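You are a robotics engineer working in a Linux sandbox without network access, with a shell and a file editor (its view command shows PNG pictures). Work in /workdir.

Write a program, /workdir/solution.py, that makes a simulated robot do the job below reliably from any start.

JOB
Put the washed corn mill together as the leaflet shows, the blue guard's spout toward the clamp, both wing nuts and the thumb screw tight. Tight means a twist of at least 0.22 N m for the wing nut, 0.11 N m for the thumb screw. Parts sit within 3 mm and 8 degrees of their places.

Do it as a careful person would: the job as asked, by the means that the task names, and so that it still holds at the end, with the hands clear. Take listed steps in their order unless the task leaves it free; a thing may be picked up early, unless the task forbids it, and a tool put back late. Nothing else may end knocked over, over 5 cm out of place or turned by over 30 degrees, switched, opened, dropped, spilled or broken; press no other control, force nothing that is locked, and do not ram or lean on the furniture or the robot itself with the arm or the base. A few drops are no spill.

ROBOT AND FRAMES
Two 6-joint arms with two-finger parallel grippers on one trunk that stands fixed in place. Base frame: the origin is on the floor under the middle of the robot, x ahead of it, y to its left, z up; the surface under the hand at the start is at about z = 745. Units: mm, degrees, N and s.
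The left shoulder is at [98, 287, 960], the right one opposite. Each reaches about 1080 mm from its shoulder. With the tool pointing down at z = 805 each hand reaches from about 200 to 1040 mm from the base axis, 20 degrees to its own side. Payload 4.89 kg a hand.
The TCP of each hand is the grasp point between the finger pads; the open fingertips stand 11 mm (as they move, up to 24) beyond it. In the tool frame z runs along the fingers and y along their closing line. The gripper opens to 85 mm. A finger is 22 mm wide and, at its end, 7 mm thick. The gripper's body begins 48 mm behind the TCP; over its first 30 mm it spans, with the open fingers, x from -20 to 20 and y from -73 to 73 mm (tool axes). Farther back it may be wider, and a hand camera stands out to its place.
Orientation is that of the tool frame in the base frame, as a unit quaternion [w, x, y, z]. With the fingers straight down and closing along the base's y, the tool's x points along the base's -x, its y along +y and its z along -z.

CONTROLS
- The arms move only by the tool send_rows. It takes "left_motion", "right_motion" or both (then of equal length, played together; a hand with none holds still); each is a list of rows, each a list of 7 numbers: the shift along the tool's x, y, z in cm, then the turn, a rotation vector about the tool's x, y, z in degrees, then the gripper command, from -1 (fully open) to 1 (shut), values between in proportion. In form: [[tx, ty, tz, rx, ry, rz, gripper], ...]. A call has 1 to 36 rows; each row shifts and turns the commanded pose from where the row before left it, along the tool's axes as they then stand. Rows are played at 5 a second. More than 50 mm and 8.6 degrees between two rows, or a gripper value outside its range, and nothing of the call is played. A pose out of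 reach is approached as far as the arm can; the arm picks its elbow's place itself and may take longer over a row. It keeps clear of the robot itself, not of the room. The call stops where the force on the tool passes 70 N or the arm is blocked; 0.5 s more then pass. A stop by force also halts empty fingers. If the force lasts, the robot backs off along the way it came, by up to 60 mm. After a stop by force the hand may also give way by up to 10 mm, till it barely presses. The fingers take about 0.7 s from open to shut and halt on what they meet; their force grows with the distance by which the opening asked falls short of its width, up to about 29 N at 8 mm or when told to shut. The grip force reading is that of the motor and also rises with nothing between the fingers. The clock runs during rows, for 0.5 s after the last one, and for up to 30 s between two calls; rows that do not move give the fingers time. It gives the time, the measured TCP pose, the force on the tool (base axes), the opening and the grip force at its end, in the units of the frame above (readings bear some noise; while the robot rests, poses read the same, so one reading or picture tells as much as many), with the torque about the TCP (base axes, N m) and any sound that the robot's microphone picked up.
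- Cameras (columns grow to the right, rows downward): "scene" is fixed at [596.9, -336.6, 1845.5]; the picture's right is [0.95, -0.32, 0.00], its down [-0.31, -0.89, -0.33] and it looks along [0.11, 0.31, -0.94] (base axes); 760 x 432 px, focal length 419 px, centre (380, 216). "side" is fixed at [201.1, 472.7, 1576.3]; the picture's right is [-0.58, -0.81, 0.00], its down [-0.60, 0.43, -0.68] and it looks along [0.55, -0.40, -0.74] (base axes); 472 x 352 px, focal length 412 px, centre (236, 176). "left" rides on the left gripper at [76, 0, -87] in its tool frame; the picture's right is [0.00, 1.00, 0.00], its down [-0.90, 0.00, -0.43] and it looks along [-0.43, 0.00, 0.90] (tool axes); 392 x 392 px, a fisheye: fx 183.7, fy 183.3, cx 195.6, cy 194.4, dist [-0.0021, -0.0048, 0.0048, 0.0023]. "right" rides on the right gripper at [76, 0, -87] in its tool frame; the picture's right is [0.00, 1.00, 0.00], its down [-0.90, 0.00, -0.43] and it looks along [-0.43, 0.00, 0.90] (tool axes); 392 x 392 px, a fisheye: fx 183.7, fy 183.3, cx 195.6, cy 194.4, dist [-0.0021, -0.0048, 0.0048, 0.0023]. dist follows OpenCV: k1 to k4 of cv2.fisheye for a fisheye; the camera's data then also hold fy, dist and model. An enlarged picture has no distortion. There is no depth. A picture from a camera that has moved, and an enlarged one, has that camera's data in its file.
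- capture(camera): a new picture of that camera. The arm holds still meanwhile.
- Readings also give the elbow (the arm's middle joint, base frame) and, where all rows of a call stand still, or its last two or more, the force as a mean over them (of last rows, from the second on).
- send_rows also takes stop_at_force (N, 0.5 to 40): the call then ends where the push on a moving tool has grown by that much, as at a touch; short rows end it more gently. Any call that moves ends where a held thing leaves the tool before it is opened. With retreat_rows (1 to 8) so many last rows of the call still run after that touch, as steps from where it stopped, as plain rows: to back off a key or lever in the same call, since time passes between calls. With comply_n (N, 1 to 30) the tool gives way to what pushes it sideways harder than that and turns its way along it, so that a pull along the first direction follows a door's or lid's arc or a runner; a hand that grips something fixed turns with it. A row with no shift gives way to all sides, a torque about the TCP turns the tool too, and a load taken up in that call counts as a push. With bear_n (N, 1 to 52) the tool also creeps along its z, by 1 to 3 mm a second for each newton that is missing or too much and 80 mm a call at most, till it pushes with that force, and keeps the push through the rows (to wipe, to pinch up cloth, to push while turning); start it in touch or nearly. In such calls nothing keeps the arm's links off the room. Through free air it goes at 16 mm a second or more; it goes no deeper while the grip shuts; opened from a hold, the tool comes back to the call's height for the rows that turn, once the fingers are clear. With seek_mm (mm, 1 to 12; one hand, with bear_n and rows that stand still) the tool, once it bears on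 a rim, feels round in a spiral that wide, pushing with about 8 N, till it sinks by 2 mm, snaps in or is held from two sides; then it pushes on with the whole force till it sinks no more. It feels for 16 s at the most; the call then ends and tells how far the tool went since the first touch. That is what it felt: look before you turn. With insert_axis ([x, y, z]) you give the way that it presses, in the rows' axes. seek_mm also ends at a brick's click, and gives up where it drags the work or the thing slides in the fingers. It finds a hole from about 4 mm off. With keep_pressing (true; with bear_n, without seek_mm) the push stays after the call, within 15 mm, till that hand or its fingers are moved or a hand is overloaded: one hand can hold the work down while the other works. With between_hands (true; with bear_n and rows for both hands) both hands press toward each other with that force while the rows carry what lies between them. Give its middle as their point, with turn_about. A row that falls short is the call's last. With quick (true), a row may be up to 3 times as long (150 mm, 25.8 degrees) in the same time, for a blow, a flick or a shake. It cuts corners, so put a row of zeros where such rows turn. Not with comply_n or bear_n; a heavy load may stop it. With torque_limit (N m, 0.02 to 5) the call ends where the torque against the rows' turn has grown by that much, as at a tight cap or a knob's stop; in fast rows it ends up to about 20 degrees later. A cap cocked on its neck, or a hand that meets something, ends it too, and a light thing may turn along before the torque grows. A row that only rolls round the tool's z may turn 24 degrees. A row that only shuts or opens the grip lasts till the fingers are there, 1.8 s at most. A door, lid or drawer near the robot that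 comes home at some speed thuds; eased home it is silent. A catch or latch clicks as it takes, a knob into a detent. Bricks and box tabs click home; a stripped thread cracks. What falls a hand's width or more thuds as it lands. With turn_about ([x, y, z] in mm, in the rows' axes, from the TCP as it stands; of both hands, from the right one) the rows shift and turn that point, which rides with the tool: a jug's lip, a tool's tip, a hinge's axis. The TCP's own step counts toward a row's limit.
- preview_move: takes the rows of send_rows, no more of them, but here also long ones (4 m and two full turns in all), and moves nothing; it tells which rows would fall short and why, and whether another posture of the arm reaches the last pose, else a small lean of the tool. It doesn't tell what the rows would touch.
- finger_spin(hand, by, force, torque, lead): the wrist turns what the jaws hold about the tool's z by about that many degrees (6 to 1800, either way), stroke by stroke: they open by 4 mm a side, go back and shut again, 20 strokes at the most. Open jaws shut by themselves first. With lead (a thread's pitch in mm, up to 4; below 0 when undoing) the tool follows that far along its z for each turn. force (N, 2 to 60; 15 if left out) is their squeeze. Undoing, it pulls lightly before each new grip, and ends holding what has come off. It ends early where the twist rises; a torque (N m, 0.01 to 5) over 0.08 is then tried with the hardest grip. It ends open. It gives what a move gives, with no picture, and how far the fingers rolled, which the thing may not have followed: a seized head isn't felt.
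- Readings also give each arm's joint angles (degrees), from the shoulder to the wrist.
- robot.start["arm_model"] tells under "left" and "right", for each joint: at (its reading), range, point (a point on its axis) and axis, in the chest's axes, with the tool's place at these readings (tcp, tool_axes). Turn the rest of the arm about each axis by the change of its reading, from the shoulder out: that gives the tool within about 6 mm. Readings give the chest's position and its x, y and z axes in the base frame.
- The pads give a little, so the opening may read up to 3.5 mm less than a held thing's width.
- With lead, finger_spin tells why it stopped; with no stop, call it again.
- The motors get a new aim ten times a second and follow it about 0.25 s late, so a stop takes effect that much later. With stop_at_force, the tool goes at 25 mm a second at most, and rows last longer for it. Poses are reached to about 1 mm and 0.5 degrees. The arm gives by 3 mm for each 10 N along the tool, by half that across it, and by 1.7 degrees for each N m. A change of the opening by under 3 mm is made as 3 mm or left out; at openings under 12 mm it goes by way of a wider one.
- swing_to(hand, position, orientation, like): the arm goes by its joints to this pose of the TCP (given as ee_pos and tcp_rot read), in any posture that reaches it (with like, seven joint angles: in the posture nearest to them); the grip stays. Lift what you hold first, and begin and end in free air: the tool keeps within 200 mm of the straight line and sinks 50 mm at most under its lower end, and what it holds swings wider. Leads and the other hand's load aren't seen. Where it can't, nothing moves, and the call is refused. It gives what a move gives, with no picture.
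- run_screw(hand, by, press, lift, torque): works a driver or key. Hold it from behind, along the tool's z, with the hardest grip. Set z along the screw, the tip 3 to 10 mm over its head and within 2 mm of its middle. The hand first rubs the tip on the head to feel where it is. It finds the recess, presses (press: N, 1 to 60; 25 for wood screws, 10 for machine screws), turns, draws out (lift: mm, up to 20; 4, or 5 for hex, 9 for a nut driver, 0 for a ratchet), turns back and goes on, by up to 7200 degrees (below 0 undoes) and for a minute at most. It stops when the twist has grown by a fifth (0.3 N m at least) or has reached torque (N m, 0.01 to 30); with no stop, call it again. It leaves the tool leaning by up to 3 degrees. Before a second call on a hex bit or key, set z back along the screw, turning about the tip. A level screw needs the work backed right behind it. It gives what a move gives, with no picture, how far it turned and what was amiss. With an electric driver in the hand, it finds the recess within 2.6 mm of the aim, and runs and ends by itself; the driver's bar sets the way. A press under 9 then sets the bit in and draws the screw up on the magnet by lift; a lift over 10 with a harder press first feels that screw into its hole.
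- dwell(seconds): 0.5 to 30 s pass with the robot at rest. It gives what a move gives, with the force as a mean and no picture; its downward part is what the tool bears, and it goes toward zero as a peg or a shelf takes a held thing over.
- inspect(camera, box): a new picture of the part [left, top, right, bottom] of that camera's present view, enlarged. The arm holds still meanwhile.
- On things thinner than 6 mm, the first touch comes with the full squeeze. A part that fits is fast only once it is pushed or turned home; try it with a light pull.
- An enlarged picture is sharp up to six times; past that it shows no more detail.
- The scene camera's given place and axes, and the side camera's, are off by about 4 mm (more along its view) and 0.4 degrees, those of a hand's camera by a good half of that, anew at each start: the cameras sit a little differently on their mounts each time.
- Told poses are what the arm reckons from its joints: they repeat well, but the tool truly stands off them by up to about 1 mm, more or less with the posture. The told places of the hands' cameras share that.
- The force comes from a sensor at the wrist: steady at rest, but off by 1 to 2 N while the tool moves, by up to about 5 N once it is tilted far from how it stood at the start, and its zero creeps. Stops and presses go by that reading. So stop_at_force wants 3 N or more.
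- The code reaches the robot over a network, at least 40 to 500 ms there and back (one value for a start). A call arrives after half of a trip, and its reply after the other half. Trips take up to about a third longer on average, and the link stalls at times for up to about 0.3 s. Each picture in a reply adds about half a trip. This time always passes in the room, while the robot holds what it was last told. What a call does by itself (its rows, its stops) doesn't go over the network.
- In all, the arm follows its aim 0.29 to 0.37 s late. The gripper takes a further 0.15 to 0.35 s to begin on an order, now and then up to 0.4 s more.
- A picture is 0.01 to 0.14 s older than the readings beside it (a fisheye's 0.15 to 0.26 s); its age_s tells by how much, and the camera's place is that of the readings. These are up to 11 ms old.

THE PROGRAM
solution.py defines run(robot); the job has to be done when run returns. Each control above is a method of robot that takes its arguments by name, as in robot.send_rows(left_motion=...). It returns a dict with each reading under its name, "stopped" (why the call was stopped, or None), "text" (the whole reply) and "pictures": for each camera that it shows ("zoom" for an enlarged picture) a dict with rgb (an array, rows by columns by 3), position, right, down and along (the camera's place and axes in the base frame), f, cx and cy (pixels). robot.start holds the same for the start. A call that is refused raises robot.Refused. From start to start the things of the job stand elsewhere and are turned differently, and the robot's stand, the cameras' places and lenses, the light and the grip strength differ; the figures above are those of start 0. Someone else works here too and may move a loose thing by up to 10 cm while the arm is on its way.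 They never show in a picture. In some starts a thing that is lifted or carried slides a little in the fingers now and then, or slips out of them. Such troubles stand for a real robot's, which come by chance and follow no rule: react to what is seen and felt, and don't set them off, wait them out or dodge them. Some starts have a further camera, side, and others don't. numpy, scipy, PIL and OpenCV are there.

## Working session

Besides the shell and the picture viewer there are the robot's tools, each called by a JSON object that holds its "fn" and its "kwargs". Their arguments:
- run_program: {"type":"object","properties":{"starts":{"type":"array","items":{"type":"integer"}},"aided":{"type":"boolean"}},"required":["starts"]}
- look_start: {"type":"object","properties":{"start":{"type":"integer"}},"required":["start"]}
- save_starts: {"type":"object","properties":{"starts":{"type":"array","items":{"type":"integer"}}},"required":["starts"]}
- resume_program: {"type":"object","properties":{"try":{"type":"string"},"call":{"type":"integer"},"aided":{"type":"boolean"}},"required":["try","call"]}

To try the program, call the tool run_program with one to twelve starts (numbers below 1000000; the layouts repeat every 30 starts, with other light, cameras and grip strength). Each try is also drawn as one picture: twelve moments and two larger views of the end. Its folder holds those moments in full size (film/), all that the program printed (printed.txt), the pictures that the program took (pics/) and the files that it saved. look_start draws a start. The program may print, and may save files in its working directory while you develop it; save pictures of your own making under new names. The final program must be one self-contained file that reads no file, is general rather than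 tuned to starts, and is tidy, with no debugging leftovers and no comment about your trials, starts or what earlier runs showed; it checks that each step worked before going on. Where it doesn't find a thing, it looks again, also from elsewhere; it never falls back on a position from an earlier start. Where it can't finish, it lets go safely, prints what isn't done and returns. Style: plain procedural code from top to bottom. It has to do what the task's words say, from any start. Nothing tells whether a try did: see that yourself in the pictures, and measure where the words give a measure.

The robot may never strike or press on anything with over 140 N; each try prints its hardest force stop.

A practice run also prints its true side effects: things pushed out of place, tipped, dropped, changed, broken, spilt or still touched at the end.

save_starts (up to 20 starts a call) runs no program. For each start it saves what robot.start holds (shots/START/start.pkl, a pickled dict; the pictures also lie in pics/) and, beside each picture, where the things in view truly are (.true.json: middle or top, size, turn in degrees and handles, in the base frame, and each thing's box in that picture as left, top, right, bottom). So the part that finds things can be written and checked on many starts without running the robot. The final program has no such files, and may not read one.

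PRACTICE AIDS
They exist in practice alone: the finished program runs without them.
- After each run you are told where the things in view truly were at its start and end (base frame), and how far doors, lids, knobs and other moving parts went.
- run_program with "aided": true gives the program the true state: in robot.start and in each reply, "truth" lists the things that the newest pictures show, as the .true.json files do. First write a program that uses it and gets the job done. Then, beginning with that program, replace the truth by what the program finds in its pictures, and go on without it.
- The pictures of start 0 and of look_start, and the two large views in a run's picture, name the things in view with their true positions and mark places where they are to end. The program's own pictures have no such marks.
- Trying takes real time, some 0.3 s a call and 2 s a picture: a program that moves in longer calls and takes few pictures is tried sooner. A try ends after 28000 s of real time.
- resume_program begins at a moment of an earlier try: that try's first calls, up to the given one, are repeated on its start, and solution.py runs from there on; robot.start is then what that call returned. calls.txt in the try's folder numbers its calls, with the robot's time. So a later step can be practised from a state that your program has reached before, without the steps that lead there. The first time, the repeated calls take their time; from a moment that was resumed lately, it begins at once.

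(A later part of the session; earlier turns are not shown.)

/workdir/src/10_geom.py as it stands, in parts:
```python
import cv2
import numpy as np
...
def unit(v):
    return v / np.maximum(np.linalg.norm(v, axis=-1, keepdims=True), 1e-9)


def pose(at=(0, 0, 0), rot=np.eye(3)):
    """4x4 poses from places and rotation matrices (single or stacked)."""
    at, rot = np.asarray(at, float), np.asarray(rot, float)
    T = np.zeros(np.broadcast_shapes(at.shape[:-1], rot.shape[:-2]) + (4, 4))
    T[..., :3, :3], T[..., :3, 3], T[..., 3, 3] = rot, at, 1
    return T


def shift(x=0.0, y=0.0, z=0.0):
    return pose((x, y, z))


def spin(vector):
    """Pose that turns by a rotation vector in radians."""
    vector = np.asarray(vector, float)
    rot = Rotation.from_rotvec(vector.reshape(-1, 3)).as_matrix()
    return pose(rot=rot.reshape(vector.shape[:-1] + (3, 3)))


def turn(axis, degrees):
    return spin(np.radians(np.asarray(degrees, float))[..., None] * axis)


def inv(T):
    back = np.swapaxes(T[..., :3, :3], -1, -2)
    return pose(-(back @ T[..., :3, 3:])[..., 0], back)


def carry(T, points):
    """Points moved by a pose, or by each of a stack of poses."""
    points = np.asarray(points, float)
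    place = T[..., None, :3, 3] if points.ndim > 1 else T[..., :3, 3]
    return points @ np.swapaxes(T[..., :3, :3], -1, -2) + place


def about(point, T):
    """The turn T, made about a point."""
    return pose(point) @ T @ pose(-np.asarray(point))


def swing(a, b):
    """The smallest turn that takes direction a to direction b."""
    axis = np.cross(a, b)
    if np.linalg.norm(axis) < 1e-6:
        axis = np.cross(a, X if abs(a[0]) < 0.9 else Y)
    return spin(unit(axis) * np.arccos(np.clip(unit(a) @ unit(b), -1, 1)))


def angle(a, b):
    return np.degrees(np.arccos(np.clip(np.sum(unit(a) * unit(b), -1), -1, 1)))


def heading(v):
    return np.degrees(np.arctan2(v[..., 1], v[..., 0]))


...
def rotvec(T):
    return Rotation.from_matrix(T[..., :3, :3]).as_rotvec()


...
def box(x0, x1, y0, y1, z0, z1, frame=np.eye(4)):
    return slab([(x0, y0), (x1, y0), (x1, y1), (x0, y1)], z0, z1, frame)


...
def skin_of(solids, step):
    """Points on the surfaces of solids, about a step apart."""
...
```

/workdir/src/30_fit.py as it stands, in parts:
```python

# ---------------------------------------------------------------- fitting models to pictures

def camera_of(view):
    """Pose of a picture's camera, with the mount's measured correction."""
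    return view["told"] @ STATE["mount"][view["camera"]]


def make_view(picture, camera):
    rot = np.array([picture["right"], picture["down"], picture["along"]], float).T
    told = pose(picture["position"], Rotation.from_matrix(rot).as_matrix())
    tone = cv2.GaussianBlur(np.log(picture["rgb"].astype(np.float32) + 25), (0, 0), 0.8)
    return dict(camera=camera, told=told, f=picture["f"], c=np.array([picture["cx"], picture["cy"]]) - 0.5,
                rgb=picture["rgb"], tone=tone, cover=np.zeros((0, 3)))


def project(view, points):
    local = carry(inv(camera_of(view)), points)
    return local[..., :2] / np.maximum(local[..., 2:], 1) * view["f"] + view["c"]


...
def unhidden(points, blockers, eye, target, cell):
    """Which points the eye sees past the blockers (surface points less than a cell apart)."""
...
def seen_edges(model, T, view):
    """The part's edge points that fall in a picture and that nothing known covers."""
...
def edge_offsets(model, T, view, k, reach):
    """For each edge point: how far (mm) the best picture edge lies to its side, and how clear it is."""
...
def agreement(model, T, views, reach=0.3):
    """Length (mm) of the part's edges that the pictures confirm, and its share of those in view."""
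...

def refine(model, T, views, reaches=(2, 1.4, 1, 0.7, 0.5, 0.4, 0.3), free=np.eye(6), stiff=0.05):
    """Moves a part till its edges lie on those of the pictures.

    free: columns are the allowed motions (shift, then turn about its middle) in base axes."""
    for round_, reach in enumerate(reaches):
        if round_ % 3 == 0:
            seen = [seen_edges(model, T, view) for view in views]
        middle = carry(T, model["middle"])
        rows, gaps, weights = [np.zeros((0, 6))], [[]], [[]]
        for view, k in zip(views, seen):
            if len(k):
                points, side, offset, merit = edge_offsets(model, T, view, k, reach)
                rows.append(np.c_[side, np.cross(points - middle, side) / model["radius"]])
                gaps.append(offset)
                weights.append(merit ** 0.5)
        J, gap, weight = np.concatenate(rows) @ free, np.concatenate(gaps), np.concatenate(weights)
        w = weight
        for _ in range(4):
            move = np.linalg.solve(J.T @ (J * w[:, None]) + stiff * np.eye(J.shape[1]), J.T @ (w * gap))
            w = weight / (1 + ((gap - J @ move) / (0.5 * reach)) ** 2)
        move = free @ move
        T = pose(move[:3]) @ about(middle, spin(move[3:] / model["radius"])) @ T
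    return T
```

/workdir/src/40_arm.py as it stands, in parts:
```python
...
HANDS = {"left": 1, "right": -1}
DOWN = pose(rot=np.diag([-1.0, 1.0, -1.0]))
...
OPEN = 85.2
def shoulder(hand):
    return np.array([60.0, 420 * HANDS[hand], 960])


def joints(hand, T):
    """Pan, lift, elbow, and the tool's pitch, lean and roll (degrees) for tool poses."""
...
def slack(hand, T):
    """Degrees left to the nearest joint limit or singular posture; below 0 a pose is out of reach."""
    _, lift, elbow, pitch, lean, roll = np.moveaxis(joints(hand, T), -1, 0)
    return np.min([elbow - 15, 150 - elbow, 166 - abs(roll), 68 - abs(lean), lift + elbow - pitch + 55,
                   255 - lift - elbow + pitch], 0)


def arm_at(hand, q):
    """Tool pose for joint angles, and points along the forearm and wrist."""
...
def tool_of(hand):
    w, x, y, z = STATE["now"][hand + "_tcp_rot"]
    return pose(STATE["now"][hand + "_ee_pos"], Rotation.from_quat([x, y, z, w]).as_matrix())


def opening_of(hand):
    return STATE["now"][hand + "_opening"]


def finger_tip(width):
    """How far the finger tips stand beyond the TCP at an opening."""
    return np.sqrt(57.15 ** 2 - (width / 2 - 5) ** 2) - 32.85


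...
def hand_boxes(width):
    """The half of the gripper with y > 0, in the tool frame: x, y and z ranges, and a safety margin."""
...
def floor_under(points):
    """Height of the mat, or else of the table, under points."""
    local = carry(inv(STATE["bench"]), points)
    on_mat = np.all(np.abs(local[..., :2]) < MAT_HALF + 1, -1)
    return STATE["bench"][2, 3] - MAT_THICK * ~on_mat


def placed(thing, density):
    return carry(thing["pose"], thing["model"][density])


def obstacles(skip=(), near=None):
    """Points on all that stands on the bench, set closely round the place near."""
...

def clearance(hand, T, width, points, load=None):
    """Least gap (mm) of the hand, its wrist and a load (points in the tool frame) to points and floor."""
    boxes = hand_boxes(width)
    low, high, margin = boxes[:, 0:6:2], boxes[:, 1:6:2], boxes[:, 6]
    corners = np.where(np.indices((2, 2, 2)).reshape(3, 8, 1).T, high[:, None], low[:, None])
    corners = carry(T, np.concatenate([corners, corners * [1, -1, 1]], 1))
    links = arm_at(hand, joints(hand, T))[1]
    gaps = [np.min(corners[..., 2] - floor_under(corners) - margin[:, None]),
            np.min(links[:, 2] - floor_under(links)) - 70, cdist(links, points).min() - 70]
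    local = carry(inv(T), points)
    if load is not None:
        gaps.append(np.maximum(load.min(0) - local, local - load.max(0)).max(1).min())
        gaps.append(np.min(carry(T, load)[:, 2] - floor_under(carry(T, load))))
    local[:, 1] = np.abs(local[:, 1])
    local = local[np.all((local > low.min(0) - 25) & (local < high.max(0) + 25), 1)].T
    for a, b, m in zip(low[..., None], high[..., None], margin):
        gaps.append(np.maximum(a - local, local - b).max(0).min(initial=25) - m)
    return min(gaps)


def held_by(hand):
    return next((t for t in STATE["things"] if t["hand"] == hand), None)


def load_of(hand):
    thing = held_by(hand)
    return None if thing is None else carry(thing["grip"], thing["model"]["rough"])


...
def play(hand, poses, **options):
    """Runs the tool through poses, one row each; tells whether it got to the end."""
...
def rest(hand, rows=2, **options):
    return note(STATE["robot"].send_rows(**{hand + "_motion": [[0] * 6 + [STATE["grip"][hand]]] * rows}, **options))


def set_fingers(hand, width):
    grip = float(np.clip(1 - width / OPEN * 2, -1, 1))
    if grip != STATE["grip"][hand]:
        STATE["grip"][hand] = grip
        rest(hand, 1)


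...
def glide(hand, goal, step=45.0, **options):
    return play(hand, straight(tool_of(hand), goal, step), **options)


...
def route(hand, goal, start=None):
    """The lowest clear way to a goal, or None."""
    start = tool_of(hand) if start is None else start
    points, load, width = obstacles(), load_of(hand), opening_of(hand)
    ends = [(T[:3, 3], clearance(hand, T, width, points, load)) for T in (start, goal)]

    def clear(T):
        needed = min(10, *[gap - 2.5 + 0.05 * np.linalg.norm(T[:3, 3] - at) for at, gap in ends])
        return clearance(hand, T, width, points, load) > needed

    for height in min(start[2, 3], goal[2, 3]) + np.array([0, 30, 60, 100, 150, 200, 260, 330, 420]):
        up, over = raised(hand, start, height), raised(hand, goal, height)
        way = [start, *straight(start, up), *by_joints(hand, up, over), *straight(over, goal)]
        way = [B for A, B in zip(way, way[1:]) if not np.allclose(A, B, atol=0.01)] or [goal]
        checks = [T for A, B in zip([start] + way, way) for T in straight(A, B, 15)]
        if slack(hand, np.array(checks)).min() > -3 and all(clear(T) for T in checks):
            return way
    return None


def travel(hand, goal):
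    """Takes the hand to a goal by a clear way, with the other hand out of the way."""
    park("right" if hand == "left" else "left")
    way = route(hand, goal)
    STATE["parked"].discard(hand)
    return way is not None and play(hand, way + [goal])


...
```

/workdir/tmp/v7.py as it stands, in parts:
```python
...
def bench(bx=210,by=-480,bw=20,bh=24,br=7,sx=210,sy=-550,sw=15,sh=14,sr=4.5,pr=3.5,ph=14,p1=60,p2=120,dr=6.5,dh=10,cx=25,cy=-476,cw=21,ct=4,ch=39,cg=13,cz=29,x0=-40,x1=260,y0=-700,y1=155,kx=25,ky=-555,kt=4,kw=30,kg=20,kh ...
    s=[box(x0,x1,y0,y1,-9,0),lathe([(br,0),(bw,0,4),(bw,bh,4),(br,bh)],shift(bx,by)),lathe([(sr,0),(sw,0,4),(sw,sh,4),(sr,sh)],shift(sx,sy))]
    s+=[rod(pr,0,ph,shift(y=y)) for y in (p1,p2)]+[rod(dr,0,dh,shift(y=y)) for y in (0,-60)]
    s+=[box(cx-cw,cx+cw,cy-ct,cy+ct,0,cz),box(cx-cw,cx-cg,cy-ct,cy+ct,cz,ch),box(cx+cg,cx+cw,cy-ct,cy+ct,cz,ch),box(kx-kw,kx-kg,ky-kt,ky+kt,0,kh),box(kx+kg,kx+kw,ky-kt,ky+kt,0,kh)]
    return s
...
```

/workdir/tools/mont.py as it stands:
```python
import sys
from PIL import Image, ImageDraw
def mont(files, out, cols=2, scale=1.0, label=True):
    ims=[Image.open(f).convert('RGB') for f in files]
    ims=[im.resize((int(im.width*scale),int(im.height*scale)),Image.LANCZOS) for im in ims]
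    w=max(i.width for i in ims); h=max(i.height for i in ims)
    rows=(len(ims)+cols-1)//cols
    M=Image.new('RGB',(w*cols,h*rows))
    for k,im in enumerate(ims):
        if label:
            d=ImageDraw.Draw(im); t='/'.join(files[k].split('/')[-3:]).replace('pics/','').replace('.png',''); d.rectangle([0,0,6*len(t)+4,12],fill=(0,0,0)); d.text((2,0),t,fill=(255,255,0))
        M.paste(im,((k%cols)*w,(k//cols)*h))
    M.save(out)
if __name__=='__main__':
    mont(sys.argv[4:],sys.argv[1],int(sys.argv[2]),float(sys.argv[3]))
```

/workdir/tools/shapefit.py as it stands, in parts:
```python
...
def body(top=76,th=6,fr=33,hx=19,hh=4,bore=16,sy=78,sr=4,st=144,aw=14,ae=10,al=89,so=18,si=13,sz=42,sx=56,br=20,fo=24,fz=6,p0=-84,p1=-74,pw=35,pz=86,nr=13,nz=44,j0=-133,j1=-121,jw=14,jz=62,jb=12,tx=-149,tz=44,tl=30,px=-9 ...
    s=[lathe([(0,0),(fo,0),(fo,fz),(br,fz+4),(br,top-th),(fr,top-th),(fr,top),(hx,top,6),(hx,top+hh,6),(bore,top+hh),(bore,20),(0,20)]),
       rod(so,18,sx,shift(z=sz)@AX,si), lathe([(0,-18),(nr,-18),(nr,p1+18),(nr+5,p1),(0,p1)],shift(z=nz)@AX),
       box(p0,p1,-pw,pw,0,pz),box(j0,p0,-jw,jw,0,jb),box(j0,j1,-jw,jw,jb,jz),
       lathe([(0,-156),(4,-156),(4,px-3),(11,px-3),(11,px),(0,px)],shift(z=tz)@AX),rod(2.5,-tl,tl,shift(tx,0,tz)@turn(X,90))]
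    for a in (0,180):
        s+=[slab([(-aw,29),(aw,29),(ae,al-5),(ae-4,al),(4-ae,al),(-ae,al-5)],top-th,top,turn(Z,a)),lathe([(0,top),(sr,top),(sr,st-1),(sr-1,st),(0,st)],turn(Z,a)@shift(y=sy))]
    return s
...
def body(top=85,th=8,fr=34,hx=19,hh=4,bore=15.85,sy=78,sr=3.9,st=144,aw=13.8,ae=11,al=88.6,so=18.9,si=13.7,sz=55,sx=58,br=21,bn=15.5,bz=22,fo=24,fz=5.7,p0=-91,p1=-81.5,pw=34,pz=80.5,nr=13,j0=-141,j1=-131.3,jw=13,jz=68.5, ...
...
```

```bash
cd /workdir; ./py - <<'EOF'
s=open('src/40_arm.py').read()
a=s.index('def clearance(');b=s.index('def held_by')
s=s[:a]+'''def headroom(T, width, load=None):
    """Least height (mm) of the hand and a load (points in the tool frame) over the bench."""
    boxes = hand_boxes(width)
    corners = np.where(np.indices((2, 2, 2)).reshape(3, 8, 1).T, boxes[:, None, 1:6:2], boxes[:, None, 0:6:2])
    corners = carry(T, np.concatenate([corners, corners * [1, -1, 1]], 1))
    least = np.min(corners[..., 2] - floor_under(corners) - boxes[:, 6:])
    return least if load is None else min(least, np.min(carry(T, load)[:, 2] - floor_under(carry(T, load))))


def clearance(hand, T, width, points, load=None):
    """Least gap (mm) between the points and the hand, its wrist and a load."""
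    boxes = hand_boxes(width)
    low, high, margin = boxes[:, 0:6:2], boxes[:, 1:6:2], boxes[:, 6]
    links = arm_at(hand, joints(hand, T))[1]
    gaps = [np.min(links[:, 2] - floor_under(links)) - 70, cdist(links, points).min() - 70]
    local = (points - T[:3, 3]) @ T[:3, :3]
    local = local[np.einsum("ij,ij->i", local, local) < 290 ** 2].T.copy()
    if load is not None:
        gaps.append(np.maximum(load.min(0)[:, None] - local, local - load.max(0)[:, None]).max(0).min(initial=25))
    local[1] = np.abs(local[1])
    local = local[:, np.all((local > low.min(0)[:, None] - 25) & (local < high.max(0)[:, None] + 25), 0)]
    for a, b, m in zip(low[..., None], high[..., None], margin):
        gaps.append(np.maximum(a - local, local - b).max(0).min(initial=25) - m)
    return min(gaps)


def room(hand, T, points):
    """Least gap to bench and points of the hand as it now is, with what it holds, at a pose."""
    width, load = opening_of(hand), load_of(hand)
    return min(headroom(T, width, load), clearance(hand, T, width, points, load))


'''+s[b:]
s=s.replace('''    points, load, width = obstacles(), load_of(hand), opening_of(hand)
    ends = [(T[:3, 3], clearance(hand, T, width, points, load)) for T in (start, goal)]
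''','''    points = obstacles()
    ends = [(T[:3, 3], room(hand, T, points)) for T in (start, goal)]
''').replace("return clearance(hand, T, width, points, load) > needed","return room(hand, T, points) > needed")
open('src/40_arm.py','w').write(s)
EOF
sed -i 's/^import cv2/from functools import lru_cache\n\nimport cv2/' src/10_geom.py
cat > src/50_look.py <<'EOF'
# ---------------------------------------------------------------- looking

FLAT = np.eye(6)[:, [0, 1, 2, 5]]


@lru_cache(maxsize=None)
def finger_points(width):
    half = skin_of([box(*b[:6]) for b in hand_boxes(width)[:5]], 1.5)
    return np.concatenate([half, half * [1, -1, 1]])


def middle_of(thing):
    return carry(thing["pose"], thing["model"]["middle"])


def tilt_of(T):
    return angle(T[..., :3, 2], Z)


def picture(hand, point, size):
    """An enlarged picture, size mm across, of a place from where the hand is."""
    tool, lens, load = tool_of(hand), STATE["fisheye"][hand], held_by(hand)
    ray = carry(inv(tool @ STATE["lens"][hand]), point)
    half = np.clip(np.arctan2(size / 2, np.linalg.norm(ray)) * lens["f"], 32, 130)
    middle = unit(ray[:2]) * np.radians(angle(ray, Z)) * lens["f"] + (lens["cx"], lens["cy"])
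    middle = np.clip(middle, half, np.array(lens["rgb"].shape[1::-1]) - half - 1)
    reply = STATE["robot"].inspect(camera=hand, box=[int(v) for v in (*(middle - half), *(middle + half))])
    return dict(make_view(reply["pictures"]["zoom"], hand), load=load,
                fingers=carry(tool, finger_points(round(opening_of(hand)))),
                carried=np.zeros((0, 3)) if load is None else placed(load, "hull"))


def covered(views, thing):
    """The views, with all else that is known to stand near the thing as cover."""
    others = [t for t in STATE["things"] if t is not thing and t["pose"] is not None and not t["hand"]]
    near = [placed(t, "hull") for t in others if np.linalg.norm(middle_of(t) - middle_of(thing))
            < t["model"]["radius"] + thing["model"]["radius"] + 120]
    return [dict(v, cover=np.concatenate([*near, v["fingers"], v["carried"][:0 if v["load"] is thing else None]]))
            for v in views]


def aimed(hand, eye, target, roll=0.0):
    """Tool pose that puts the camera at eye, with the target well beside the fingers."""
    T = turn(Z, heading(target - shoulder(hand)) + roll) @ DOWN
    T = swing(carry(T, unit(Z - 0.2 * X)), target - eye) @ T
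    return pose(eye - carry(T, STATE["lens"][hand][:3, 3])) @ T


def viewpoints(hand, thing, count, facing=None, rolls=(0,)):
    """Tool poses that show a thing well from different sides; the tool keeps its facing where it can."""
    middle, lens = middle_of(thing), STATE["lens"][hand]
    sides = [turn(Z, a)[:3, :3] @ turn(Y, s)[:3, 2] for s, step in ((8, 120), (25, 45), (42, 30))
             for a in range(0, 360, step)]
    eyes = [middle + (150 + 1.2 * thing["model"]["radius"] + more) * side for side in sides for more in (0, 70)]
    poses = [aimed(hand, eye, middle, roll) for eye in eyes for roll in rolls]
    if facing is not None:
        poses += [pose(eye - facing[:3, :3] @ lens[:3, 3], facing[:3, :3]) for eye in eyes]
    points, others, marks = obstacles(), obstacles([thing]), placed(thing, "rough")
    others = others[np.linalg.norm(others - middle, axis=1) < 300]
    own = np.concatenate([finger_points(round(opening_of(hand)))[::5], *[load_of(hand)] * bool(held_by(hand))])
    options = []
    for T in poses:
        eye = (T @ lens)[:3, 3]
        if angle(middle - eye, (T @ lens)[:3, 2]) < 48 and slack(hand, T) > 2 and room(hand, T, points) > 14:
            seen = unhidden(marks, np.concatenate([others, carry(T, own)]), eye, middle, 6.0).mean()
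            options.append((T, unit(eye - middle), seen - np.linalg.norm(eye - middle) / 700))
    chosen, last = [], tool_of(hand) if facing is None else facing
    for _ in range(min(count, len(options))):
        def worth(option):
            T, side, sight = option
            apart = min([angle(side, other) for _, other, _ in chosen] + [55]) / 55
            rolled = min([angle(T[:3, 1], other[:3, 1]) for other, _, _ in chosen] + [90]) / 90
            turning = np.linalg.norm(rotvec(inv(last) @ T))
            return sight + 0.7 * apart + (0.7 * rolled if len(rolls) > 1 else -0.2 * turning)
        chosen.append(max(options, key=worth))
    return [T for T, _, _ in chosen]


def look_at(hand, thing, count=2, facing=None, rolls=(0,), spare=30):
    """Pictures of a thing from several sides."""
    spots, views = viewpoints(hand, thing, count, facing, rolls), []
    while spots:
        here = joints(hand, tool_of(hand))
        T = spots.pop(int(np.argmin([np.abs(joints(hand, T) - here).max() for T in spots])))
        if travel(hand, T):
            views.append(picture(hand, middle_of(thing), 2 * thing["model"]["radius"] + spare))
    return views


def track(thing, views, reaches=(3, 2, 1.4, 1, 0.7, 0.5, 0.4, 0.3)):
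    """The thing's pose near where it is thought to be, and the share of its edges that confirm it."""
    model, views = thing["model"], covered(views, thing)
    T = refine(model, thing["pose"], views, reaches)
    length, share = agreement(model, T, views)
    if tilt_of(T) < 6:
        level = refine(model, about(carry(T, model["middle"]), swing(T[:3, 2], Z)) @ T, views, reaches[-4:], FLAT)
        if agreement(model, level, views)[0] > 0.96 * length:
            T = level
    return T, share


def calibrate(hand, thing):
    """Measures how the hand's camera really sits, from the finger pads and from views of a thing."""
    views, pads = look_at(hand, thing, 4, rolls=(-100, -50, 0, 50, 100)), []
    for width in (34, OPEN):
        set_fingers(hand, width)
        rest(hand)
        for side in (0, 180):
            T = tool_of(hand) @ turn(Z, side) @ shift(0, opening_of(hand) / 2, finger_tip(opening_of(hand)))
            pads.append((PAD, T, picture(hand, carry(T, (0, 3, -14)), 55), 0))
    thing["pose"], views = track(thing, views)[0], covered(views, thing)
    for reach in (3, 2.5, 2, 1.5, 1, 0.8, 0.6, 0.5, 0.4, 0.4):
        rows, gaps, weights = [], [], []
        for model, T, view, loose in pads + [(thing["model"], thing["pose"], view, 1) for view in views]:
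            points, side, offset, merit = edge_offsets(model, T, view, seen_edges(model, T, view), reach)
            camera = camera_of(view)
            local = side @ camera[:3, :3]
            rows.append(np.c_[-local, -np.cross(carry(inv(camera), points), local) / 300,
                              loose * side, loose * np.cross(points - middle_of(thing), side) / 50])
            gaps.append(offset)
            weights.append(merit ** 0.5 * 200 / max(len(merit), 200))
        move = robust_step(np.concatenate(rows), np.concatenate(gaps), np.concatenate(weights), reach)
        STATE["mount"][hand] = STATE["mount"][hand] @ pose(move[:3]) @ spin(move[3:6] / 300)
        thing["pose"] = pose(move[6:9]) @ about(middle_of(thing), spin(move[9:] / 50)) @ thing["pose"]
EOF
./py - <<'EOF'
s=open('src/30_fit.py').read()
s=s.replace('''def refine(model, T, views, reaches=(2, 1.4, 1, 0.7, 0.5, 0.4, 0.3), free=np.eye(6), stiff=0.05):''','''def robust_step(J, gap, weight, reach):
    """Weighted least squares that pays little heed to gaps which don't fit the rest."""
    w = weight
    for _ in range(4):
        move = np.linalg.solve(J.T @ (J * w[:, None]) + 0.05 * np.eye(J.shape[1]), J.T @ (w * gap))
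        w = weight / (1 + ((gap - J @ move) / (0.5 * reach)) ** 2)
    return move


def refine(model, T, views, reaches=(2, 1.4, 1, 0.7, 0.5, 0.4, 0.3), free=np.eye(6)):''')
a=s.index("        J, gap, weight = np.concatenate(rows) @ free");b=s.index("        T = pose(move[:3]) @ about(middle")
s=s[:a]+"        move = free @ robust_step(np.concatenate(rows) @ free, np.concatenate(gaps), np.concatenate(weights), reach)\n"+s[b:]
open('src/30_fit.py','w').write(s)
EOF
cat > src/60_handle.py <<'EOF'
# ---------------------------------------------------------------- choosing a grasp


def grasps(thing):
    """Ways to pinch a thing as it lies: tool poses in its frame, the widths there, and costs."""
    level = heading(np.cross(thing["pose"][2, :3], Z) + 1e-3 * X)
    pitches = turn(Y, np.arange(-180, 180, 15))
    holds, widths, costs = [], [], []
    for point, headings, width, depths, cost in thing["pinches"]:
        headings = level + np.arange(0, 180, 15) if headings is ANY_WAY else np.array(headings)
        lines = pose(point) @ turn(Z, np.r_[headings, headings + 180] - 90)
        for rank, depth in enumerate(depths):
            some = (lines[:, None] @ pitches @ DOWN @ shift(z=depth - finger_tip(width))).reshape(-1, 4, 4)
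            some = some[tilt_of(thing["pose"] @ some) > 110]
            holds.append(some)
            widths += [width] * len(some)
            costs += [cost + 0.3 * rank] * len(some)
    return np.concatenate(holds), np.array(widths), np.array(costs)


def posture_cost(hand, T, way):
    """Low for a tool that points down, far from joint limits, at T and at the end of a way from it."""
    left = np.minimum(slack(hand, T), slack(hand, pose(way) @ T))
    cost = (180 - tilt_of(T)) / 30 + 4 / (np.abs(left) + 3) + np.abs(joints(hand, T)[..., 5]) / 250
    return np.where(left > 0, cost, np.inf)


def finger_room(hand, T, width, others, own, way):
    """Best gap for fingers that pinch at T, and how wide they open; way leads the closed hand off."""
    if headroom(T, width) < 0.5:
        return -1, width
    closed = min(clearance(hand, pose(s * way) @ T, width, others) for s in (0, 0.3, 0.6, 1))
    best = -1, width
    for spread in (14, 7):
        wide = min(width + spread, OPEN)
        if best[0] < min(closed, spread / 2) and headroom(T, wide) > 0.5:
            points = np.concatenate([others, own])
            gap = min(clearance(hand, T @ shift(z=-back), wide, points) for back in (0, 9, 25))
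            best = max(best, (min(closed, gap), wide))
    return best


def plan_move(thing, goals, goal_costs, way, hands=tuple(HANDS), slant=100):
    """The best hand, grasp and goal for taking a thing to one of some poses, or None.

    way leads from a goal to where the thing is brought in from; slant limits the tool's lean there."""
    holds, widths, costs = grasps(thing)
    picks, places = thing["pose"] @ holds, goals @ holds[:, None]
    total = np.array([(costs + posture_cost(hand, picks, 30 * Z))[:, None] + 1.5 * posture_cost(hand, places, way)
                      + goal_costs + np.abs(joints(hand, places)[..., 5] - joints(hand, picks)[:, None, 5]) / 300
                      for hand in hands])
    total[:, 180 - tilt_of(places) > slant] = np.inf
    known, clouds, best = {}, {}, None

    def fingers_at(hand, T, width, part, way):
        spot = carry(T, (0, 0, finger_tip(width) - 10))
        key, cell = (hand, width, T.round(1).tobytes()), (spot / 15).round().tobytes()
        if key not in known:
            if cell not in clouds:
                clouds[cell] = obstacles([thing], spot)
            own = carry(part, thing["model"]["hull"])
            own = np.concatenate([own[np.linalg.norm(own - spot, axis=1) < 48], carry(part, thing["model"]["rough"])])
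            known[key] = finger_room(hand, T, width, clouds[cell], own, way)
        return known[key]

    for h, i, j in zip(*np.unravel_index(np.argsort(total, None), total.shape)):
        if total[h, i, j] >= (np.inf if best is None else best["cost"] - 0.5):
            break
        gap, wide = fingers_at(hands[h], picks[i], widths[i], thing["pose"], 30 * Z)
        if gap > 0.4:
            gap_there, wide_there = fingers_at(hands[h], places[i, j], widths[i], goals[j], way)
            cost = total[h, i, j] + 3 / (gap + 0.5) + 1 / (max(gap_there, 0) + 1)
            if gap_there > 0.2 and (best is None or cost < best["cost"]):
                best = dict(hand=hands[h], hold=holds[i], width=widths[i], wide=wide, goal=goals[j],
                            wide_there=wide_there, cost=cost)
    return best


def alike(thing, T):
    """All poses in which a thing looks and fits as it does at T."""
    poses = T @ turn(Z, np.arange(thing["fold"]) * 360 / thing["fold"])
    if thing["two_sided"]:
        poses = np.concatenate([poses, poses @ about(thing["model"]["middle"], turn(X, 180))])
    return poses
EOF
cat > tools/build.py <<'EOF'
import sys,glob
files=[f for f in sorted(glob.glob('/workdir/src/*.py'))]+sys.argv[1:]
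open('/workdir/solution.py','w').write('\n\n'.join(open(f).read() for f in files))
EOF
cat > tools/x_aid.py <<'EOF'
# ---- practice harness
import pickle, time
np.set_printoptions(precision=2, suppress=True, linewidth=200)
STATE = {}
NAMES={'mill body':'body','auger':'auger','ring burr':'ring burr','hub burr':'hub burr','meal guard':'guard','thrust ring':'thrust ring','mill spring':'spring','thrust cup':'cup','spacer sleeve':'sleeve','mill yoke':'yoke','fibre washer':'washer','wing nut':'wing nut','mill hopper':'hopper'}
def show(T): return '%s yaw %.1f tilt %.1f'%(T[:3,3],heading(T[:3,0]),tilt_of(T))
def rd(h,tag=''):
    r=STATE['now'];print('   %.1f'%r['time'],tag,r[h+'_ee_pos'],'F',r[h+'_ft_force'],'M',r[h+'_wrist_torque'],'open',r[h+'_opening'],r[h+'_gripper_force'],'|',r['stopped'] or '')
def txt(): print('      TEXT',' / '.join(l for l in STATE['now']['text'].split('\n') if not l.startswith(('left_','right_','chest','time'))))
def begin(robot):
    s=robot.start
    STATE.update(robot=robot,now=s,mount={h:np.eye(4) for h in HANDS},parked=set(),things=[],grip={h:-1.0 for h in HANDS},fisheye={h:s['pictures'][h] for h in HANDS})
    STATE['lens']={h:inv(tool_of(h))@make_view(s['pictures'][h],h)['told'] for h in HANDS}
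    for t in s['truth']:
        if t['name'] in NAMES:
            k=KINDS[NAMES[t['name']]];R=turn(Z,t['yaw'])
            if t['name']=='mill hopper':R=turn(X,91)
            if t['name']=='auger' and t['tilt']>45:R=turn(Z,t['yaw']-90)@turn(Y,90)
            STATE['things'].append(dict(k,name=NAMES[t['name']],hand=None,pose=pose(t['centre'])@R@pose(-k['model']['middle'])))
    w=max([t for t in STATE['things'] if t['name']=='washer'],key=lambda t:t['pose'][1,3])
    B=STATE['bench']=pose([w['pose'][0,3]+110,w['pose'][1,3]-270,754])
    STATE['furniture']=[dict(model=m,pose=p,hand=None) for m,p in ((FIXTURES,B),(TRAY,B),(LEAFLET,B@shift(185,-25,-9)))]
def get(name,k=0): return [t for t in STATE['things'] if t['name']==name][k]
def snap(tag,views,things):
    ims=[]
    for v in views:
        im=v['rgb'].copy()
        for t in things:
            w=covered([v],t)[0];k=seen_edges(t['model'],t['pose'],w)
            if len(k):
                P,_,_,m=edge_offsets(t['model'],t['pose'],w,k,.3)
                for p,mm in zip(project(w,P)[::2],m[::2]): cv2.circle(im,(int(round(p[0]*16)),int(round(p[1]*16))),9,(0,255,0) if mm>.4 else (0,255,255),-1,cv2.LINE_AA,4)
        cv2.putText(im,tag,(3,12),0,.4,(255,255,0),1);ims.append(im)
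    STATE['n']=STATE.get('n',0)+1
    if ims: cv2.imwrite('snap%03d.png'%STATE['n'],np.hstack(ims)[...,::-1])
def save(name):
    pickle.dump({k:([{a:b for a,b in t.items() if a not in KINDS['body']} for t in v] if k=='things' else v) for k,v in STATE.items() if k not in('robot','now','furniture')},open(name,'wb'))
EOF
cat > tmp/e1.py <<'EOF'
def close_look(thing,plan,count=2):
    h=plan['hand'];set_fingers(h,OPEN)
    V=look_at(h,thing,count,facing=thing['pose']@plan['hold']);T,share=track(thing,V)
    print(thing['name'],'was',show(thing['pose']),'now',show(T),'share %.2f'%share,len(V));thing['pose']=T;snap(thing['name'],V,[thing])
def pick(thing,plan):
    h=plan['hand'];G=thing['pose']@plan['hold']
    ok=travel(h,G@shift(z=-45));set_fingers(h,plan['wide']);glide(h,G@shift(z=-12));rd(h,'pre %s'%ok);glide(h,G,stop_at_force=10);rd(h,'down');print('      err',(inv(G)@tool_of(h))[:3,3])
    set_fingers(h,0);rest(h);rd(h,'shut');print('      err',(inv(G)@tool_of(h))[:3,3])
    thing['grip']=inv(tool_of(h))@thing['pose'];thing['hand']=h
def run(robot):
    begin(robot)
    STATE['things'].append(dict(KINDS['thumb screw'],name='thumb screw',hand=None,pose=pose([929.7,-443,767])@turn(Z,28)@turn(Y,106)@turn(Z,90)))
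    h='right';body=get('body')
    G=pose((700,-250,1000))@DOWN;travel(h,G)
    for k in range(3): print(tool_of(h)[:3,3]-G[:3,3]);rest(h)
    for d in ((30,0,0),(0,30,0),(0,0,-30),(1,0,0),(0,.3,0),(0,0,.3)):
        G=pose(d)@G;glide(h,G);a=tool_of(h)[:3,3]-G[:3,3];rest(h);b=tool_of(h)[:3,3]-G[:3,3];play(h,[G,G]);print(d,a,b,tool_of(h)[:3,3]-G[:3,3],np.degrees(rotvec(inv(G)@tool_of(h))),STATE['now']['time'])
    for h,n in (('left','guard'),('right','body')):
        t=time.process_time();calibrate(h,get(n));M=STATE['mount'][h];print(h,M[:3,3],np.degrees(rotvec(M)),show(get(n)['pose']),STATE['now']['time'],time.process_time()-t)
    goal=np.array([pose([775,-60,754])@turn(Z,-90)])
    t=time.process_time();p=plan_move(body,goal,0,15*Z,('right',));print(p,time.process_time()-t)
    close_look(body,p);pick(body,p)
    for k in range(6): glide(h,shift(z=3)@tool_of(h));rest(h,3);rd(h,'lift')
    v=picture(h,middle_of(body),250);snap('held',[v],[body])
    G=p['goal']@inv(body['grip']);glide(h,shift(z=10)@G,20);rd(h,'over');rest(h,3);rd(h)
    glide(h,G,stop_at_force=15);rd(h,'down');txt();set_fingers(h,50);rd(h,'open');body['hand']=None;body['pose']=p['goal'];glide(h,tool_of(h)@shift(z=-90))
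    close_look(body,p);save('state.pkl')
EOF
./py tools/build.py tools/x_aid.py tmp/e1.py; ./py -c "import solution" 2>&1 | tail -3; cat py
```

```text
#!/bin/bash
OMP_NUM_THREADS=1 OPENBLAS_NUM_THREADS=1 PYTHONPATH=$PYTHONPATH:/workdir/tools exec python3 "$@"
```

{"fn": "run_program", "kwargs": {"starts": [16], "aided": true}}

```text
start 16: the program ran to its end; ended at 134 s after 89 calls; force stops 0; side effects: none; picture: runs/007_start16/film.png
truly, at the start (base frame, mm): mill body middle [795.0, -13.0, 826.0], turned -178.0 degrees; auger middle [844.0, -190.0, 769.0], turned 160.0 degrees; ring burr middle [798.0, 368.0, 758.0], turned 54.0 degrees; hub burr middle [785.0, 260.0, 763.0], turned -90.0 degrees; meal guard middle [841.0, 136.0, 765.0], turned -159.0 degrees; thrust ring middle [768.0, -450.0, 757.0], turned -149.0 degrees; mill spring middle [856.0, -422.0, 761.0], turned -164.0 degrees; thrust cup middle [770.0, -175.0, 760.0], turned -34.0 degrees; mill yoke middle [947.0, 347.0, 779.0], turned -149.0 degrees; spacer sleeve middle [735.0, 289.0, 769.0], turned -1.0 degrees; fibre washer middle [705.0, 230.0, 766.0], turned -90.0 degrees; spacer sleeve middle [725.0, 388.0, 769.0], turned -163.0 degrees; fibre washer middle [705.0, 170.0, 766.0], turned -90.0 degrees; mill hopper middle [730.0, -279.0, 796.0], turned 90.0 degrees; wing nut middle [863.0, 335.0, 764.0], turned -90.0 degrees; wing nut middle [863.0, 250.0, 764.0], turned -90.0 degrees
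truly, at the end (base frame, mm): mill body middle [775.0, 10.0, 826.0], turned 173.0 degrees; auger middle [866.0, -198.0, 769.0], turned 160.0 degrees; ring burr middle [798.0, 368.0, 758.0], turned 54.0 degrees; hub burr middle [785.0, 260.0, 763.0], turned -90.0 degrees; meal guard middle [841.0, 136.0, 765.0], turned -159.0 degrees; thrust ring middle [768.0, -450.0, 757.0], turned -149.0 degrees; mill spring middle [856.0, -422.0, 761.0], turned -164.0 degrees; thrust cup middle [770.0, -175.0, 760.0], turned -34.0 degrees; mill yoke middle [947.0, 347.0, 779.0], turned -149.0 degrees; spacer sleeve middle [735.0, 289.0, 769.0], turned -1.0 degrees; fibre washer middle [705.0, 230.0, 766.0], turned -90.0 degrees; spacer sleeve middle [725.0, 388.0, 769.0], turned -163.0 degrees; fibre washer middle [705.0, 170.0, 766.0], turned -90.0 degrees; mill hopper middle [730.0, -279.0, 796.0], turned 90.0 degrees; wing nut middle [863.0, 335.0, 764.0], turned -90.0 degrees; wing nut middle [863.0, 250.0, 764.0], turned -90.0 degrees
97,  -0.  ,   0.26, -52.  ],
       [ -0.  ,  -1.  ,  -0.  ,   0.  ],
       [  0.26,   0.  ,  -0.97,  62.47],
       [  0.  ,   0.  ,   0.  ,   1.  ]]), 'width': np.int64(26), 'wide': np.int64(40), 'goal': array([[  0.,   1.,   0., 775.],
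       [ -1.,   0.,   0., -60.],
       [  0.,   0.,   1., 754.],
       [  0.,   0.,   0.,   1.]]), 'wide_there': np.int64(40), 'cost': np.float64(3.8840217376763593)} 0.45402786199999934
body was [746.71 -15.64 752.93] yaw -178.2 tilt 0.0 now [746.51 -14.95 754.23] yaw -178.4 tilt 0.0 share 0.58 2
   92.4 pre False [802.2, -12.9, 828.8] F [1.1, -1.0, 3.4] M [-0.02, -0.12, -0.01] open 45.3 0.0 | 
   94.0 down [798.4, -11.2, 820.5] F [-0.1, 0.5, 4.5] M [-0.05, -0.09, -0.01] open 46.5 0.8 | stopped in row 1 (right hand): the force on the tool changed by as much as was asked; the commanded pose now lies on the row's line, as far along as the tool got
      err [ 1.01  2.29 -3.66]
   100.9 shut [799.8, -13.9, 822.2] F [0.9, -2.6, 7.5] M [-0.11, -0.08, 0.1] open 32.5 7.2 | 
      err [ 0.17 -0.45 -5.64]
   103.1 lift [799.8, -14.0, 822.2] F [2.8, -2.5, 1.3] M [-0.08, -0.17, 0.11] open 32.5 7.3 | 
   105.3 lift [798.9, -14.2, 824.4] F [0.7, -3.4, -0.1] M [-0.07, -0.11, 0.07] open 30.7 8.7 | 
   107.6 lift [799.4, -14.5, 827.2] F [1.1, -3.1, 1.4] M [-0.11, -0.08, 0.05] open 28.8 10.1 | 
   109.9 lift [799.4, -14.4, 830.7] F [0.1, -2.4, 0.7] M [-0.07, -0.08, 0.02] open 26.0 12.0 | 
   112.7 lift [799.7, -15.3, 837.5] F [0.6, -3.8, 6.2] M [-0.11, 0.02, -0.01] open 16.4 16.4 | 
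   114.9 lift [800.8, -16.4, 841.8] F [2.1, -6.2, 8.2] M [-0.11, -0.05, -0.05] open 0.0 13.1 | 
   118.2 over [776.6, -5.4, 830.3] F [7.1, -0.7, 2.6] M [-0.01, 0.1, -0.08] open 0.0 12.5 | 
   119.5  [776.5, -5.4, 830.3] F [6.9, -0.9, 3.0] M [-0.01, 0.07, -0.08] open 0.0 13.0 | 
   120.8 down [775.9, -6.1, 826.6] F [1.0, -2.1, 0.4] M [0.04, -0.03, 0.01] open 0.0 13.1 | stopped in row 1 (right hand): the force on the tool changed by as much as was asked; the commanded pose now lies on the row's line, as far along as the tool got
      TEXT right joints allow a turn about the tool's z of: [240.0, -110.0] / stopped in row 1 (right hand): the force on the tool changed by as much as was asked; the commanded pose now lies on the row's line, as far along as the tool got
   126.5 open [775.3, -5.5, 827.6] F [2.9, -2.6, 1.3] M [0.11, -0.43, 0.17] open 20.5 0.1 | 
body was [775. -60. 754.] yaw -90.0 tilt 0.0 now [774.39 -61.54 751.65] yaw -90.7 tilt 0.0 share 0.11 2
```

```bash
cd /workdir; cat runs/007_start16/printed.txt | cut -c1-250 | head -30; tail -32 runs/007_start16/calls.txt | cut -c1-220; ls runs/007_start16
```

```text
[-0.3 -0.4  0. ]
[-0.3 -0.3 -0.1]
[-0.3 -0.2 -0.1]
(30, 0, 0) [-0.4 -0.2  0.9] [ 0.1 -0.2  0.4] [ 0.1 -0.2  0.4] [0. 0. 0.] 10.5
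(0, 30, 0) [-0.4  0.1 -1.1] [-0.3  0.1 -0.8] [-0.2  0.1  0.4] [0. 0. 0.] 13.7
(0, 0, -30) [0.5 0.3 0.4] [0.5 0.3 0.3] [0.5 0.3 0.2] [0. 0. 0.] 16.8
(1, 0, 0) [-0.8 -0.8 -0.8] [-0.8 -0.8 -0.8] [0.3 0.2 0.1] [0. 0. 0.] 19.9
(0, 0.3, 0) [ 0.4 -0.1  0.2] [ 0.4 -0.1  0.1] [-0.4  0.   0.3] [ 0.   -0.11  0.  ] 23.1
(0, 0, 0.3) [ 0.3 -0.3 -0.5] [ 0.4 -0.3 -0.3] [-0.6  0.9  0.1] [0. 0. 0.] 26.2
left [0.49 0.35 1.47] [-0.25  0.01 -0.04] [831.51 132.36 755.17] yaw -159.5 tilt 0.2 51.3 1.8455032269999998
right [-0.58 -1.19 -0.15] [-0.27  0.24 -0.29] [746.71 -15.64 752.93] yaw -178.2 tilt 0.0 79.3 2.676276021
{'hand': 'right', 'hold': array([[  0.97,  -0.  ,   0.26, -52.  ],
       [ -0.  ,  -1.  ,  -0.  ,   0.  ],
       [  0.26,   0.  ,  -0.97,  62.47],
       [  0.  ,   0.  ,   0.  ,   1.  ]]), 'width': np.int64(26), 'wide': np.int64(40), 'goal': array([[  0.,   1.,   0., 775.],
       [ -1.,   0.,   0., -60.],
       [  0.,   0.,   1., 754.],
       [  0.,   0.,   0.,   1.]]), 'wide_there': np.int64(40), 'cost': np.float64(3.8840217376763593)} 0.45402786199999934
body was [746.71 -15.64 752.93] yaw -178.2 tilt 0.0 now [746.51 -14.95 754.23] yaw -178.4 tilt 0.0 share 0.58 2
   92.4 pre False [802.2, -12.9, 828.8] F [1.1, -1.0, 3.4] M [-0.02, -0.12, -0.01] open 45.3 0.0 | 
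   94.0 down [798.4, -11.2, 820.5] F [-0.1, 0.5, 4.5] M [-0.05, -0.09, -0.01] open 46.5 0.8 | stopped in row 1 (right hand): the force on the tool changed by as much as was asked; the commanded pose now lies on the row's line, as far along as the too
      err [ 1.01  2.29 -3.66]
   100.9 shut [799.8, -13.9, 822.2] F [0.9, -2.6, 7.5] M [-0.11, -0.08, 0.1] open 32.5 7.2 | 
      err [ 0.17 -0.45 -5.64]
   103.1 lift [799.8, -14.0, 822.2] F [2.8, -2.5, 1.3] M [-0.08, -0.17, 0.11] open 32.5 7.3 | 
   105.3 lift [798.9, -14.2, 824.4] F [0.7, -3.4, -0.1] M [-0.07, -0.11, 0.07] open 30.7 8.7 | 
   107.6 lift [799.4, -14.5, 827.2] F [1.1, -3.1, 1.4] M [-0.11, -0.08, 0.05] open 28.8 10.1 | 
   109.9 lift [799.4, -14.4, 830.7] F [0.1, -2.4, 0.7] M [-0.07, -0.08, 0.02] open 26.0 12.0 | 
   112.7 lift [799.7, -15.3, 837.5] F [0.6, -3.8, 6.2] M [-0.11, 0.02, -0.01] open 16.4 16.4 | 
   114.9 lift [800.8, -16.4, 841.8] F [2.1, -6.2, 8.2] M [-0.11, -0.05, -0.05] open 0.0 13.1 | 
58 85.5 s send_rows
59 85.6 s inspect
60 88.0 s send_rows
61 88.2 s inspect
62 90.5 s send_rows
63 92.4 s send_rows
64 94.0 s send_rows
65 99.7 s send_rows
66 100.9 s send_rows
67 101.8 s send_rows
68 103.1 s send_rows
69 104.0 s send_rows
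70 105.3 s send_rows
71 106.3 s send_rows
72 107.6 s send_rows
73 108.6 s send_rows
74 109.9 s send_rows
75 111.3 s send_rows
76 112.7 s send_rows
77 113.6 s send_rows
78 114.9 s send_rows
79 115.0 s inspect
80 118.2 s send_rows
81 119.5 s send_rows
82 120.8 s send_rows
83 126.5 s send_rows
84 127.8 s send_rows
85 129.3 s send_rows
86 131.2 s send_rows
87 131.3 s inspect
88 133.7 s send_rows
89 133.8 s inspect
calls.txt
film
film.png
pics
printed.txt
snap001.png
snap002.png
snap003.png
solution.py
state.pkl
```

View /workdir/runs/007_start16/film.png

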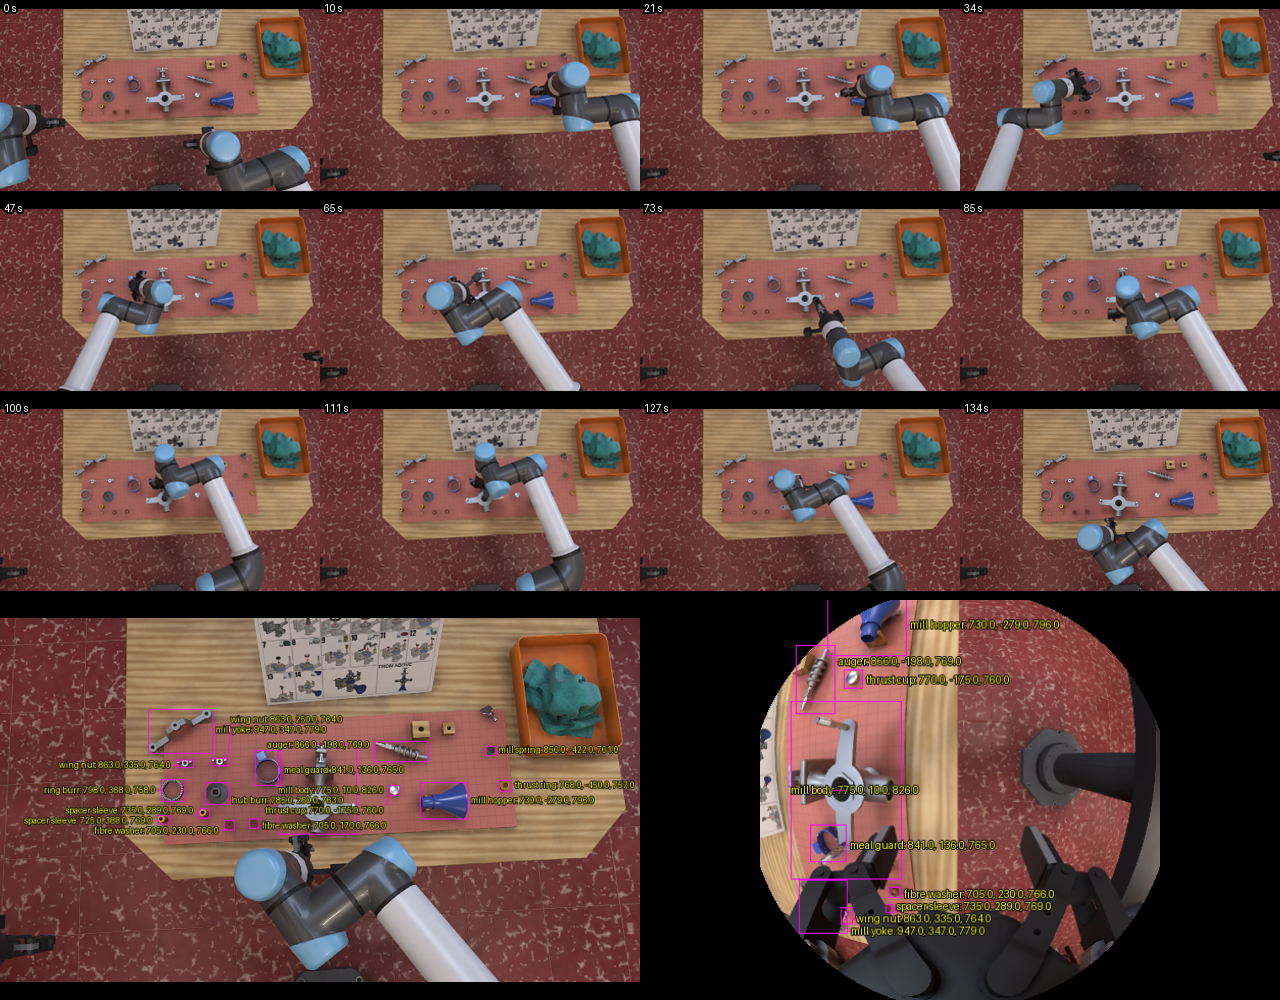

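```bash
cd /workdir; ./py tools/mont.py tmp/a.png 2 1 runs/007_start16/snap00*.png; ls runs/007_start16/film; ./py - <<'EOF'
from PIL import Image
import glob
F=sorted(glob.glob('runs/007_start16/film/*'));print(Image.open(F[0]).size)
EOF
```

```text
00_0s.png
01_10s.png
02_21s.png
03_34s.png
04_47s.png
05_65s.png
06_73s.png
07_85s.png
08_100s.png
09_111s.png
10_127s.png
11_134s.png
(640, 400)
```

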